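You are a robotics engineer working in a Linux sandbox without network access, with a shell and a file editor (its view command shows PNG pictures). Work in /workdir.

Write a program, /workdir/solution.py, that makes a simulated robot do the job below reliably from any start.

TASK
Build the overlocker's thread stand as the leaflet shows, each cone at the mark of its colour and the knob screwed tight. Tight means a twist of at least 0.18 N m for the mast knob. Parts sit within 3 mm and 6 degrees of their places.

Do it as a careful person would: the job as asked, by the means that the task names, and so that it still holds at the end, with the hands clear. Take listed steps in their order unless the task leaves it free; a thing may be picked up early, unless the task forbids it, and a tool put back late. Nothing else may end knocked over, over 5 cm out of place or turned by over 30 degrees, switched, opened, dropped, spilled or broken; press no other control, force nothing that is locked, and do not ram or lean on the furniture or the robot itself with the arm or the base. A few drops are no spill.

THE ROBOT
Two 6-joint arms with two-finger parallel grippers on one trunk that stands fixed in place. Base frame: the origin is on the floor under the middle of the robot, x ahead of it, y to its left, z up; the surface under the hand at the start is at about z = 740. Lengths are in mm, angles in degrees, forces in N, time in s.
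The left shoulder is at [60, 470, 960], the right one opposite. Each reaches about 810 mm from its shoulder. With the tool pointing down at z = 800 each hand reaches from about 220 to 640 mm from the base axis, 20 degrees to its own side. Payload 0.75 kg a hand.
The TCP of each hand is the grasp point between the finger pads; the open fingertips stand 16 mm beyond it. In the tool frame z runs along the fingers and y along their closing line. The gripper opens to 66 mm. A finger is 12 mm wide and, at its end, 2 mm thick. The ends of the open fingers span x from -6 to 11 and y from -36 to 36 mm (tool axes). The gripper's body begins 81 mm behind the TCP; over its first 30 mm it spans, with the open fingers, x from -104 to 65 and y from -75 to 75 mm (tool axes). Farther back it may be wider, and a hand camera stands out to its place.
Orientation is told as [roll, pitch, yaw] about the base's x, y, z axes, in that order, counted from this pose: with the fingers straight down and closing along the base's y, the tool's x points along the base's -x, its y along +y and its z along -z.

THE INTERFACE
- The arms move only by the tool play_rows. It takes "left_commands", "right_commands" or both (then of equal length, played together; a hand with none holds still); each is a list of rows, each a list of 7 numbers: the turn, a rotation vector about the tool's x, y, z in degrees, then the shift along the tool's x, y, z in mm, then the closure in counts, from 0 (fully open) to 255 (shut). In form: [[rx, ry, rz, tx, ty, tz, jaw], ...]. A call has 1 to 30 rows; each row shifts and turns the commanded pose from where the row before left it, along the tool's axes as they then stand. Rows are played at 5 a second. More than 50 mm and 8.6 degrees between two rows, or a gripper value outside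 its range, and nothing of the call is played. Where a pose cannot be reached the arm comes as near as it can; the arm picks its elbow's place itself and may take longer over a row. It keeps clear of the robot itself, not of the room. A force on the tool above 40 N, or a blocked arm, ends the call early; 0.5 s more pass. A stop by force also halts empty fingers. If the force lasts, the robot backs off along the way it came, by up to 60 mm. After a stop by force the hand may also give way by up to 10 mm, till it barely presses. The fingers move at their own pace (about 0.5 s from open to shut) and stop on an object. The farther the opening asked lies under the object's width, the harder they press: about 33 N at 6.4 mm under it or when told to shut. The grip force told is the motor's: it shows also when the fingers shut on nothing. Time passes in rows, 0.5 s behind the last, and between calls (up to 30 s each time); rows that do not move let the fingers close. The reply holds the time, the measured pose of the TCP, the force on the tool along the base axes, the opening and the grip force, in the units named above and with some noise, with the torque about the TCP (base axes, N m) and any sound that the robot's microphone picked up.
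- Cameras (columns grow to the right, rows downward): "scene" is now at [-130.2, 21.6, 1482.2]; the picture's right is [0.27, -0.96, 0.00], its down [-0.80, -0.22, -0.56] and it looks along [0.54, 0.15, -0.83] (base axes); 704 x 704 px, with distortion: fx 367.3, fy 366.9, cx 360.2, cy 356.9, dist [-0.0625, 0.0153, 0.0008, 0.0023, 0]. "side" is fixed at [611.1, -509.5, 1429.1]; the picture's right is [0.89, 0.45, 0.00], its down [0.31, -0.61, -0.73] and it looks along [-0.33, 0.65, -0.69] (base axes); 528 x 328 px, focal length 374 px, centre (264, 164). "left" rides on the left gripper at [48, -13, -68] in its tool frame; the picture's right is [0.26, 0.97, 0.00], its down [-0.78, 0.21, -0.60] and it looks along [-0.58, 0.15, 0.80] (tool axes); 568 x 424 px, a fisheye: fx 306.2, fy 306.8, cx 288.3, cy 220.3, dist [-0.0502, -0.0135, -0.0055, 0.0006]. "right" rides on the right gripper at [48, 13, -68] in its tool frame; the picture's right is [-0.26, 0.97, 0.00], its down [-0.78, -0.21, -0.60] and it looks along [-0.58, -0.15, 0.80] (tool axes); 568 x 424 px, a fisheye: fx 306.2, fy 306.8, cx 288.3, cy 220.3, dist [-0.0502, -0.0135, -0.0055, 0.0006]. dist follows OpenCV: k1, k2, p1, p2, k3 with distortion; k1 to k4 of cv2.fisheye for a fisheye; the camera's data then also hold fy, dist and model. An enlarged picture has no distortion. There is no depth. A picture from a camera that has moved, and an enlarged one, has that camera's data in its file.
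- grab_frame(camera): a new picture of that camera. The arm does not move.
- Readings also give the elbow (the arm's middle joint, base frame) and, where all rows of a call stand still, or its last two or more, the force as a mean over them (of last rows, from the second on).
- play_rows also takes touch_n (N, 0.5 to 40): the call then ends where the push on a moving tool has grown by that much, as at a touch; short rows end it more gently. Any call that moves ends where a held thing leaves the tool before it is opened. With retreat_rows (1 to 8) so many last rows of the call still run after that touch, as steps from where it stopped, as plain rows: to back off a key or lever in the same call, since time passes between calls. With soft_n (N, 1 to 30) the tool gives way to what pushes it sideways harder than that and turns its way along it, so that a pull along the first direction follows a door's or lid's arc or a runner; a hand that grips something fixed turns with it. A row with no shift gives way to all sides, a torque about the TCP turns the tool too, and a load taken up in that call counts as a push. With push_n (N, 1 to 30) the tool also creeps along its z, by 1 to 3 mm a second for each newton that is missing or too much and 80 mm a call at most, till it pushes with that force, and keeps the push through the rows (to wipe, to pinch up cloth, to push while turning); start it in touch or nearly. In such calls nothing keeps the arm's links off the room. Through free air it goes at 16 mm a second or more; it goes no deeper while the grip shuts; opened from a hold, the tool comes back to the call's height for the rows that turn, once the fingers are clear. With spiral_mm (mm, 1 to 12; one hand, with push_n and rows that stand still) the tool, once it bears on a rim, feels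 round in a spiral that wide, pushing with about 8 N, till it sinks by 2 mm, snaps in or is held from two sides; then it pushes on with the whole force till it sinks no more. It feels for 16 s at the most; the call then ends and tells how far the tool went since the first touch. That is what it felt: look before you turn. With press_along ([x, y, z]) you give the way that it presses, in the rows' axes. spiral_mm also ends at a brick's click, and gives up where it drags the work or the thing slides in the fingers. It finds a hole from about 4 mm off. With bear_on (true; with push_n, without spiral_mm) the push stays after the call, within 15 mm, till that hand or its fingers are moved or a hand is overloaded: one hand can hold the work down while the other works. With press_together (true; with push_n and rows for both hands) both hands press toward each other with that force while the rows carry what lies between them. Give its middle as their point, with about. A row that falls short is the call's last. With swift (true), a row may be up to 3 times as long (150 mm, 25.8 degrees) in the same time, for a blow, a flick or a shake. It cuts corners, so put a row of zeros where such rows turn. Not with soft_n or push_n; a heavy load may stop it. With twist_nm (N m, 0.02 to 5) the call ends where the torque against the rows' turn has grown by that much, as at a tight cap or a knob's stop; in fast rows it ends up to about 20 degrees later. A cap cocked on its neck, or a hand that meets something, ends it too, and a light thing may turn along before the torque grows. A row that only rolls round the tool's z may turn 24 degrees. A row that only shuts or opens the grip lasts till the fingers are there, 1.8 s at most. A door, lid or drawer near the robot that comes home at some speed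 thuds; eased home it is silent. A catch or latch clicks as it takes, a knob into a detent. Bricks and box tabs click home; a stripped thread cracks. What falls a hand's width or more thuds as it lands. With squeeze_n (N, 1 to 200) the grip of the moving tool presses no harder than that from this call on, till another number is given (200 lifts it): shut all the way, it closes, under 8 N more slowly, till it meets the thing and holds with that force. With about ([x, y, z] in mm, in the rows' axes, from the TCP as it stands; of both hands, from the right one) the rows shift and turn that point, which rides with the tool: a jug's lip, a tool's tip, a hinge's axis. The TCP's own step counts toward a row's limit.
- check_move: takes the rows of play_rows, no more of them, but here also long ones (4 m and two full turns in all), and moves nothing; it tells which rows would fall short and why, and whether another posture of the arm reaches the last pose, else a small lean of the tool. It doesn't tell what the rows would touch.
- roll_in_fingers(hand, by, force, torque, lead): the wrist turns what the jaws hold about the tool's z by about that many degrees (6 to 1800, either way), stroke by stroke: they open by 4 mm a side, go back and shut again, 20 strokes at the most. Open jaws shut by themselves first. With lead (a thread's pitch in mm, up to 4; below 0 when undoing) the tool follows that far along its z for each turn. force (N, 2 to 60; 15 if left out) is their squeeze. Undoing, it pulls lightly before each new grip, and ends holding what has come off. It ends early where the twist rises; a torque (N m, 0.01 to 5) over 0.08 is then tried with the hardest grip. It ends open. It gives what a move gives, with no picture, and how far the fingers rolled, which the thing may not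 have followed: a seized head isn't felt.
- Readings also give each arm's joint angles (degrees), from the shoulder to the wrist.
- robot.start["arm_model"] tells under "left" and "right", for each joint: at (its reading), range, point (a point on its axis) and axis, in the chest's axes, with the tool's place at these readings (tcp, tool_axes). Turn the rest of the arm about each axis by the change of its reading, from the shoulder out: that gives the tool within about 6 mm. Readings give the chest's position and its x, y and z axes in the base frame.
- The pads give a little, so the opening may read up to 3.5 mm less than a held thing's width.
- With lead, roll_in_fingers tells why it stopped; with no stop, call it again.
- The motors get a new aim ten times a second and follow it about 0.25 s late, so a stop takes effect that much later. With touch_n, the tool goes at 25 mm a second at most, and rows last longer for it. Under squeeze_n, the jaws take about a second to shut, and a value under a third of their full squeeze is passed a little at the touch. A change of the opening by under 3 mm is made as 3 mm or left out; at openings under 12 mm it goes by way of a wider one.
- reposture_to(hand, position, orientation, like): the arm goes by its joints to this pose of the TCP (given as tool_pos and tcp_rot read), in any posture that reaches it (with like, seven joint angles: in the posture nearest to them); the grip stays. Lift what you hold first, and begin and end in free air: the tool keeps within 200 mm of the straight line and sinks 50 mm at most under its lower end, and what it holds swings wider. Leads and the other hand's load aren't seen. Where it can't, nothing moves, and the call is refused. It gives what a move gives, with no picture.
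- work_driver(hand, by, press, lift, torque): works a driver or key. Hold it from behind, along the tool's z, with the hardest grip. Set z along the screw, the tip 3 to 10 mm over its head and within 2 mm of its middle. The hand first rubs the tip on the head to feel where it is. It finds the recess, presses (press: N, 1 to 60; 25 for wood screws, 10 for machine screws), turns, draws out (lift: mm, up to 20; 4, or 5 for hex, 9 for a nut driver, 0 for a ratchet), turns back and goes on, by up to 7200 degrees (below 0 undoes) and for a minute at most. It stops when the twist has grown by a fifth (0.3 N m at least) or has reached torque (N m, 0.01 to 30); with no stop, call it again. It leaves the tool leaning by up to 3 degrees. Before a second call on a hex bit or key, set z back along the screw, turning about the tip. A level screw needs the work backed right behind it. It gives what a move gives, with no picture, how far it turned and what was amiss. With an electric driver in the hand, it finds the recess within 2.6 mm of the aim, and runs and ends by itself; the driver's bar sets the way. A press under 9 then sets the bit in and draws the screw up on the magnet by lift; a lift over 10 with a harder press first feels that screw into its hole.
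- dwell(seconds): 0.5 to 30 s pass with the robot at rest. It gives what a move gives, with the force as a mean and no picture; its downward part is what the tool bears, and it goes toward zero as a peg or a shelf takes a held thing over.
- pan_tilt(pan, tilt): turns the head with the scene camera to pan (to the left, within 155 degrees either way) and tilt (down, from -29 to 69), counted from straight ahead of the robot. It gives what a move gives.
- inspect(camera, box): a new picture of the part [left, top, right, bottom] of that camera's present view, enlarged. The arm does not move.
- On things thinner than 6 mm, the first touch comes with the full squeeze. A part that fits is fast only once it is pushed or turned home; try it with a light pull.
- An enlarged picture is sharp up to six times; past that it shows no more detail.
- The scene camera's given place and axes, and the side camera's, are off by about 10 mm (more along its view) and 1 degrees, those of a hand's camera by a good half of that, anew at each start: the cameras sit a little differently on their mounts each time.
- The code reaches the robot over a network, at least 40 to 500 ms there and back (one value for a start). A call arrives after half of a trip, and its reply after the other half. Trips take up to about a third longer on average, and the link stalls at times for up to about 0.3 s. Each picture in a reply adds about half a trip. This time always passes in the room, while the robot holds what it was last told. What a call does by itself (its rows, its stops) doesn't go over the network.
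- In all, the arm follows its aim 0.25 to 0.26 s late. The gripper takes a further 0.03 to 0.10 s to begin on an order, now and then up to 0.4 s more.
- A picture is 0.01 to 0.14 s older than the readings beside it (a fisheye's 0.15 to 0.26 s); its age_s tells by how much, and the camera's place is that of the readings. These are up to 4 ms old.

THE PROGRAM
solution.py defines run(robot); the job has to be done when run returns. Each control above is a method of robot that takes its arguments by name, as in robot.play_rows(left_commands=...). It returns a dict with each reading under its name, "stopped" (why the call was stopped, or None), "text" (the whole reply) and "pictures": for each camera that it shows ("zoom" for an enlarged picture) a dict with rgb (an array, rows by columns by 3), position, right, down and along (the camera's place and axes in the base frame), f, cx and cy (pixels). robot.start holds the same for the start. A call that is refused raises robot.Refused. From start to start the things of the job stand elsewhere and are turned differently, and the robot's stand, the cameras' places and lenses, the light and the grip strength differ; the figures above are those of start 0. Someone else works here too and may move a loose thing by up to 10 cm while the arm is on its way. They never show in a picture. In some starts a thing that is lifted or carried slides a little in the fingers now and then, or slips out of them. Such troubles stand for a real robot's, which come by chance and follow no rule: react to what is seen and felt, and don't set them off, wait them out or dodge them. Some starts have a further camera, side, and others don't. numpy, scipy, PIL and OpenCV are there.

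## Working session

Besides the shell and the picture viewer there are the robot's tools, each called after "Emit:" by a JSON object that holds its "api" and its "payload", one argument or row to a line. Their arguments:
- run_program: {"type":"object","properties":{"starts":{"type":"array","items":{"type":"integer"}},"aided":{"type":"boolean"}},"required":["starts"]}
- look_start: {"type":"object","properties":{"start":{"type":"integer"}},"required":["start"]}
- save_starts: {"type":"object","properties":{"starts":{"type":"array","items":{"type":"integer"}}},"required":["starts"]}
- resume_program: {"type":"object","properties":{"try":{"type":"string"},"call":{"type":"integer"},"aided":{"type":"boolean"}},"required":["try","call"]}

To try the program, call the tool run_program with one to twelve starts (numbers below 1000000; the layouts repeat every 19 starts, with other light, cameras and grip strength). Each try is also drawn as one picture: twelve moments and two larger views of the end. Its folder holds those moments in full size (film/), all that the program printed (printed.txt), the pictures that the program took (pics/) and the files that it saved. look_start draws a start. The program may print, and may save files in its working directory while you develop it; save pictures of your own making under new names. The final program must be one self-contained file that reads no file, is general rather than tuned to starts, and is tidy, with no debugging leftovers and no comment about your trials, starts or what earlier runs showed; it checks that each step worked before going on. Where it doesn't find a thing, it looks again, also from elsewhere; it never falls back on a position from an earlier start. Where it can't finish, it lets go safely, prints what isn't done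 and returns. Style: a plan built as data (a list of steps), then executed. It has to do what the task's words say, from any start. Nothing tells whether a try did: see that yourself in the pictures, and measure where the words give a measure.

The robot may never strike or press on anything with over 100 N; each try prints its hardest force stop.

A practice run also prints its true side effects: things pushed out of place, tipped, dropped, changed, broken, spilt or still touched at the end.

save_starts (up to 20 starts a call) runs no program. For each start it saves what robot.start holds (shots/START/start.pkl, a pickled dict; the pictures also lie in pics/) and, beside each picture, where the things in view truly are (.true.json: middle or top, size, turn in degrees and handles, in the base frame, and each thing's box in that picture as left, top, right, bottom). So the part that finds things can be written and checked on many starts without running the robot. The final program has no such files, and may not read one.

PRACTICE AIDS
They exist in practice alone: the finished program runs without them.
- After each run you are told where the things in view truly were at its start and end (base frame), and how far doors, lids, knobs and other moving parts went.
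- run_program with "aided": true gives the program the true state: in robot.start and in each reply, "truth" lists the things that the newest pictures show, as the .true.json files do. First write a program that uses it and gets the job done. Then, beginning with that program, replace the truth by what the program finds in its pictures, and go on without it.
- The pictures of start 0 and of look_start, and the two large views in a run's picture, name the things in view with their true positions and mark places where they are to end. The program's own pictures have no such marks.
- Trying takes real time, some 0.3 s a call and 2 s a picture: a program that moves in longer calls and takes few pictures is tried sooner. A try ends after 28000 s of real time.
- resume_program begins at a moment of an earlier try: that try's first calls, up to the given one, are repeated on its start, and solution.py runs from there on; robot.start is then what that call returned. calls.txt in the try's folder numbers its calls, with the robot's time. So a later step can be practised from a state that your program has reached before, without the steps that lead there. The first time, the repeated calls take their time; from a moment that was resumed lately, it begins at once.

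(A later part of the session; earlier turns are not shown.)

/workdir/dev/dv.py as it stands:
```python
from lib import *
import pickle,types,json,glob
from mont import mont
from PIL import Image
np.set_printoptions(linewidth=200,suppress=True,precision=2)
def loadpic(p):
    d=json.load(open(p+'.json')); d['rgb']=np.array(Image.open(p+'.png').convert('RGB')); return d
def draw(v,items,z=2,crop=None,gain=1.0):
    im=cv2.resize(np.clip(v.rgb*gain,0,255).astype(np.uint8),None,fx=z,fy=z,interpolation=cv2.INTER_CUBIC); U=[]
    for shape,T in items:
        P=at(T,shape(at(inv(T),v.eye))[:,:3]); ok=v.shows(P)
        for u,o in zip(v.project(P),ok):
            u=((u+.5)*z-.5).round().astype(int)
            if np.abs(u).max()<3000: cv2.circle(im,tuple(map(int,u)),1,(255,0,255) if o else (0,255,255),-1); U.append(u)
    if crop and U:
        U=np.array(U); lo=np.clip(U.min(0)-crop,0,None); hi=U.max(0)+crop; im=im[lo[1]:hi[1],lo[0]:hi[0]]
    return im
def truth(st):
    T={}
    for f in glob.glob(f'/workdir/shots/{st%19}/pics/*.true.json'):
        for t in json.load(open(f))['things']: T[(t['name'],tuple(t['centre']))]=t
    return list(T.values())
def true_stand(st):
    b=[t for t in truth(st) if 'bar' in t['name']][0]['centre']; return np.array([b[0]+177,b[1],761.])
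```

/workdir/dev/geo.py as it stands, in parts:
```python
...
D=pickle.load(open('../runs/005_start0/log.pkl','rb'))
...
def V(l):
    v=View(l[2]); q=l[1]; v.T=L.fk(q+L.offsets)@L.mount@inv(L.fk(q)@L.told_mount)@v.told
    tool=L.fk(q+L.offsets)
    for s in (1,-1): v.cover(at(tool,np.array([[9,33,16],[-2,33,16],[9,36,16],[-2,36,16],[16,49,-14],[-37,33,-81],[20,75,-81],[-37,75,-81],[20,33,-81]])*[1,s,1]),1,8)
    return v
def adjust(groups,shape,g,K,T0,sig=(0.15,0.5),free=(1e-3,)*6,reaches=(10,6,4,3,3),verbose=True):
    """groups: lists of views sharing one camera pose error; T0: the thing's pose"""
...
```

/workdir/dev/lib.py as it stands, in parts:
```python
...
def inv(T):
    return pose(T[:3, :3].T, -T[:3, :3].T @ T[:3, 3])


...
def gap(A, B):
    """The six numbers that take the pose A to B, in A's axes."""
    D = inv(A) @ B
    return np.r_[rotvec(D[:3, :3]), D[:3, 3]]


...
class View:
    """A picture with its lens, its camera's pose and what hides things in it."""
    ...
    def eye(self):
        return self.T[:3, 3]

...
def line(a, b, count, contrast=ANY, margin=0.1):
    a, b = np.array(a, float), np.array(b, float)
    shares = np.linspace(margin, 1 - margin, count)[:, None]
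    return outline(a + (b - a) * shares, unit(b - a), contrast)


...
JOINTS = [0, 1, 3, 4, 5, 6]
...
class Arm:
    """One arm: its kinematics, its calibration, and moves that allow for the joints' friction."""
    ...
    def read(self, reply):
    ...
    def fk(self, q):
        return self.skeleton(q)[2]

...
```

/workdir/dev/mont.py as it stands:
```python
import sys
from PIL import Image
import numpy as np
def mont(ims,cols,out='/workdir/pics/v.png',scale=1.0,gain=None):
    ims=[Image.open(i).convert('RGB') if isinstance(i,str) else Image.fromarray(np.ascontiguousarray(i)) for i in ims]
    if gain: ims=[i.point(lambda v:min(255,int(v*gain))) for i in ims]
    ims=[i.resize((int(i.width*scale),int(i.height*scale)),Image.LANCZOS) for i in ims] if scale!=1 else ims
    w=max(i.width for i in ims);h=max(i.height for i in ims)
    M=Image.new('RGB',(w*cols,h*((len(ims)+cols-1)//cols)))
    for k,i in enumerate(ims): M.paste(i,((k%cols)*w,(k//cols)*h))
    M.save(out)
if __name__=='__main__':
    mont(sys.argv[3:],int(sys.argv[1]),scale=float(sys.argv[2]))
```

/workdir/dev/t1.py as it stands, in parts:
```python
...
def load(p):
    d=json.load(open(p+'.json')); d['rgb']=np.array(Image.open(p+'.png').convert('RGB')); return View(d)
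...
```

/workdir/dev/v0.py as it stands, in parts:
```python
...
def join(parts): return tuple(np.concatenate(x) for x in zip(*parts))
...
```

View /workdir/pics/v.png

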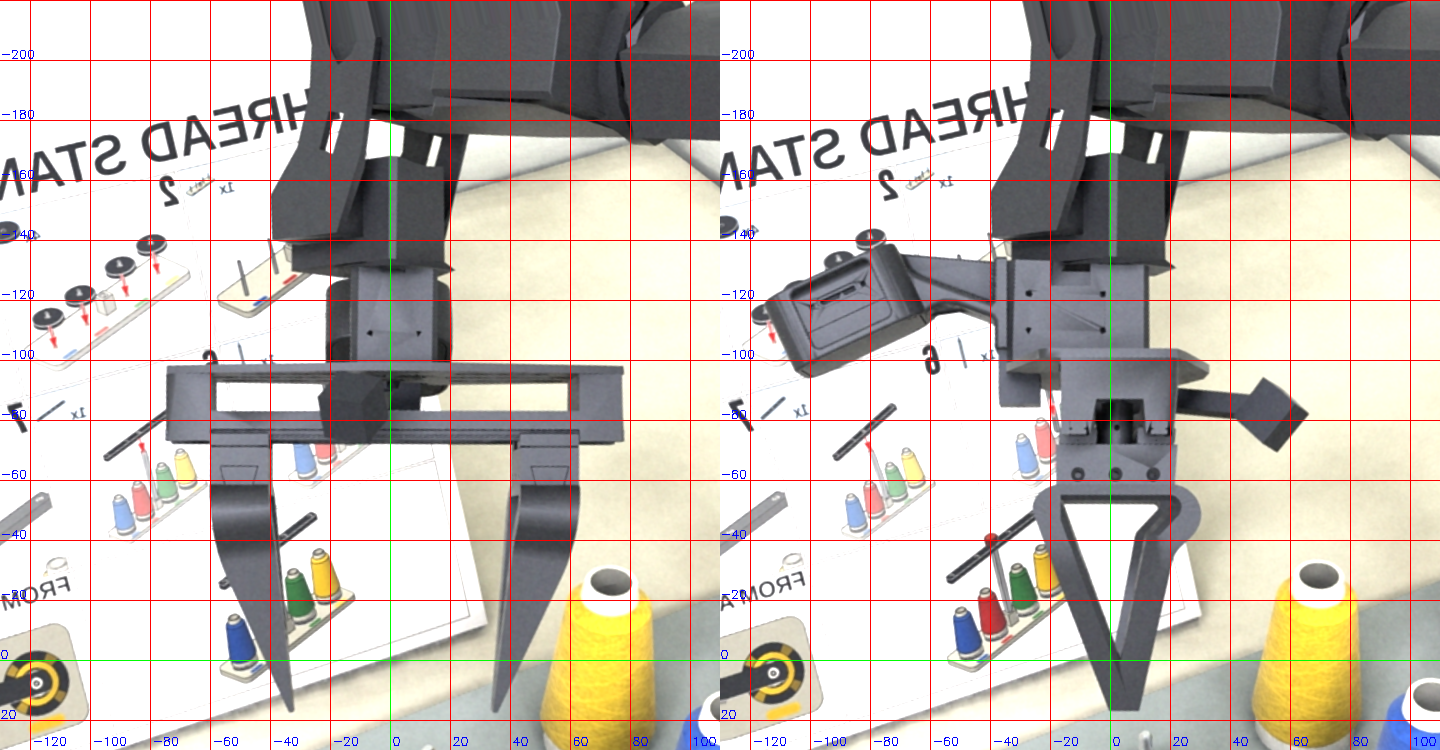

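```bash
cd /workdir/dev; cat > t9.py <<'E'
from geo import *
import matplotlib; matplotlib.use('Agg')
E
cat > t9.py <<'E'
from geo import *
for st in (6,10):
    s,log,fr=pickle.load(open(f'../runs/004_start{st}/log.pkl','rb'))
    A=np.array([f[0] for f in fr]); Q=np.array([f[1] for f in fr])
    for j in (0,1,2,3,4,5):
        print(j,' '.join(f'{x:.0f}' for x in 100*(A-Q)[22:,j]))
print('d',' '.join(f'{x:.0f}' for x in 100*np.diff(A[21:,3])))
groups=[[V(l)] for l in D['log'] if l[0]=='wide' and ('bar' in l[3]['name'] or 'mast' in l[3]['name'])]
def shape(eye,g): return np.vstack([line((g['x'],-50,g['z']),(g['x'],450,g['z']),60)])
ims=[]
for z in (815,833):
  g,Ts,xs=adjust(groups,shape,dict(x=178,z=z),['x','z'],np.eye(4),reaches=(30,20,15,10,6,4))
for j in (0,4,5,6): ims.append(draw(groups[j][0],[(lambda e:shape(e,g),Ts[j])],z=1,gain=1.8))
mont(ims,2)
E
python3 t9.py
```

```text
0 -4 20 -14 -2 -1 -5 -16 21 2 17 -8 13 28 -3 9 1 19 10 8 -14 -9 -8
1 -29 17 47 57 64 60 7 -45 -86 -103 -86 -92 -76 -77 -92 -91 42 46 42 -63 -59 80
2 40 37 12 23 1 6 -29 -54 -56 -38 -35 -42 -65 -70 -41 -31 22 32 30 -68 -63 12
3 27 -42 20 4 -8 -2 -16 -65 -3 -38 -8 -34 -80 25 -38 -18 2 13 17 -21 -28 22
4 -40 -25 14 -0 7 -3 22 34 38 9 18 7 31 34 -9 -14 5 -27 -31 25 24 -6
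5 -64 15 -48 -16 -10 -19 -49 49 -20 23 -33 -32 54 -49 19 -3 -5 -22 -26 -14 -6 -23
0 16 -3 14 23 7 6 18 10 6 7 -9 0 -1 -14 3 -3 9 21 13 -28 -25 -2
1 -20 33 80 121 104 106 52 1 -47 -76 -89 -88 -99 -92 -91 -92 113 110 102 -79 -80 98
2 23 -9 12 5 29 14 -23 -51 -59 -64 -64 -40 -24 -53 -49 -40 -3 18 14 -77 -60 15
3 -61 -15 -32 -42 -10 -23 -79 -67 -35 -41 -39 -65 -70 -30 -74 -60 -1 -25 -28 -50 -56 21
4 -31 12 -1 -5 -28 -6 36 -2 15 29 17 -10 -27 14 -5 -10 6 -18 -2 12 -3 -24
5 40 -30 -4 18 10 7 10 0 -12 -14 -42 15 10 -25 12 -10 -25 31 6 -44 -33 -59
d -1796 40 40 40 40 0 -40 -40 -40 -40 -40 -40 -40 -40 -40 0 200 120 0 -320 0 160
x=179.62±0.37 z=810.42±1.42 pose [-0.  0. -0.  0.  0. -0.] med 0.24
x=178.70±0.35 z=837.75±0.64 pose [-0. -0. -0.  0.  0.  0.] med 0.15
```

View /workdir/pics/v.png

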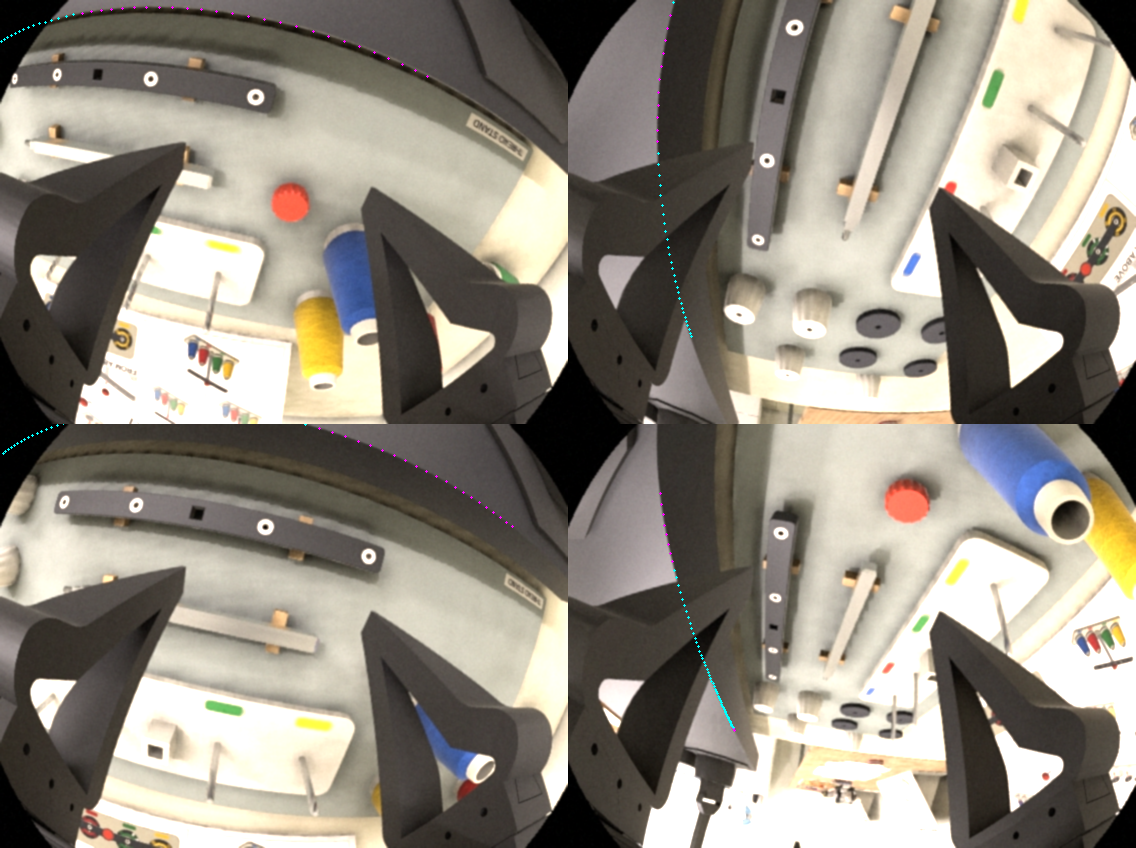

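```bash
cd /workdir/dev; cat > t9.py <<'E'
from dv import *
E=[];F=[];G=[];P=[]
for st in (6,9,10):
    s,log,fr=pickle.load(open(f'../runs/004_start{st}/log.pkl','rb'))
    rb=types.SimpleNamespace(start=s); a=Arm(rb,'left'); Ms=[]
    for h,rep,pic,tag in log:
        if h!='left': continue
        a.read(rep); qj=np.array(rep['left_joint angles'])[JOINTS]
        E.append(a.q-qj); told=View(pic).told
        P.append(a.fk(qj)[:3,3]-rep['left_tool_pos'])
        Ms.append((gap(a.told_mount,inv(a.fk(a.q))@told),gap(a.told_mount,inv(a.fk(qj))@told)))
    Ms=np.array(Ms); print('mount by pose',Ms[:,0].mean(0),Ms[:,0].std(0),'by joints',Ms[:,1].mean(0),Ms[:,1].std(0))
print(np.mean(E,0),np.std(E,0),np.mean(P,0),np.std(P,0))
print(pic['position'],pic['right'],rep['left_tcp_rot'],rep['left_joint angles'],rep['left_elbow'],rep['chest position'],rep['chest axes'])
print(s['arm_model']['left']['at'],s['left_joint angles'],s['arm_model']['left']['tcp'],s['left_tool_pos'])
E
python3 t9.py
```

```text
mount by pose [-0.02 -0.05 -0.02  0.11 -0.04  0.11] [0.04 0.05 0.03 0.29 0.19 0.1 ] by joints [-0.06 -0.03 -0.04 -0.    0.13 -0.11] [0.05 0.03 0.06 0.28 0.24 0.17]
mount by pose [ 0.01  0.03  0.03 -0.11  0.48  0.3 ] [0.18 0.15 0.16 0.31 0.77 1.03] by joints [-0.03  0.05 -0.02 -0.16  0.42  0.39] [0.18 0.15 0.16 0.38 0.81 1.13]
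mount by pose [-0.04 -0.01 -0.04  0.04 -0.16  0.11] [0.03 0.04 0.02 0.22 0.19 0.24] by joints [-0.09  0.01 -0.11  0.03  0.03  0.24] [0.03 0.05 0.04 0.24 0.24 0.41]
[ 0.   -0.02  0.02 -0.03 -0.02  0.06] [0.04 0.08 0.16 0.05 0.1  0.06] [-0.12  0.02 -0.11] [0.25 0.25 0.34]
[-121.8   16.7 1490.6] [ 0.19 -0.98  0.  ] [-1.4, -0.3, 0.2] [-20.0, -14.2, 0.0, 98.0, 1.4, 96.4, -19.7] [45.0, 465.0, 1265.0] [-0.1, 0.0, 960.0] [[1.0, 0.0, 0.0], [0.0, 1.0, 0.0], [0.0, 0.0, 1.0]]
[62.86, 33.12, 0.0, 42.83, 0.01, 104.89, 62.71] [62.9, 33.1, 0.0, 42.8, 0.0, 104.9, 62.7] [289.0, 23.3, 91.9] [288.9, 23.4, 1051.8]
```

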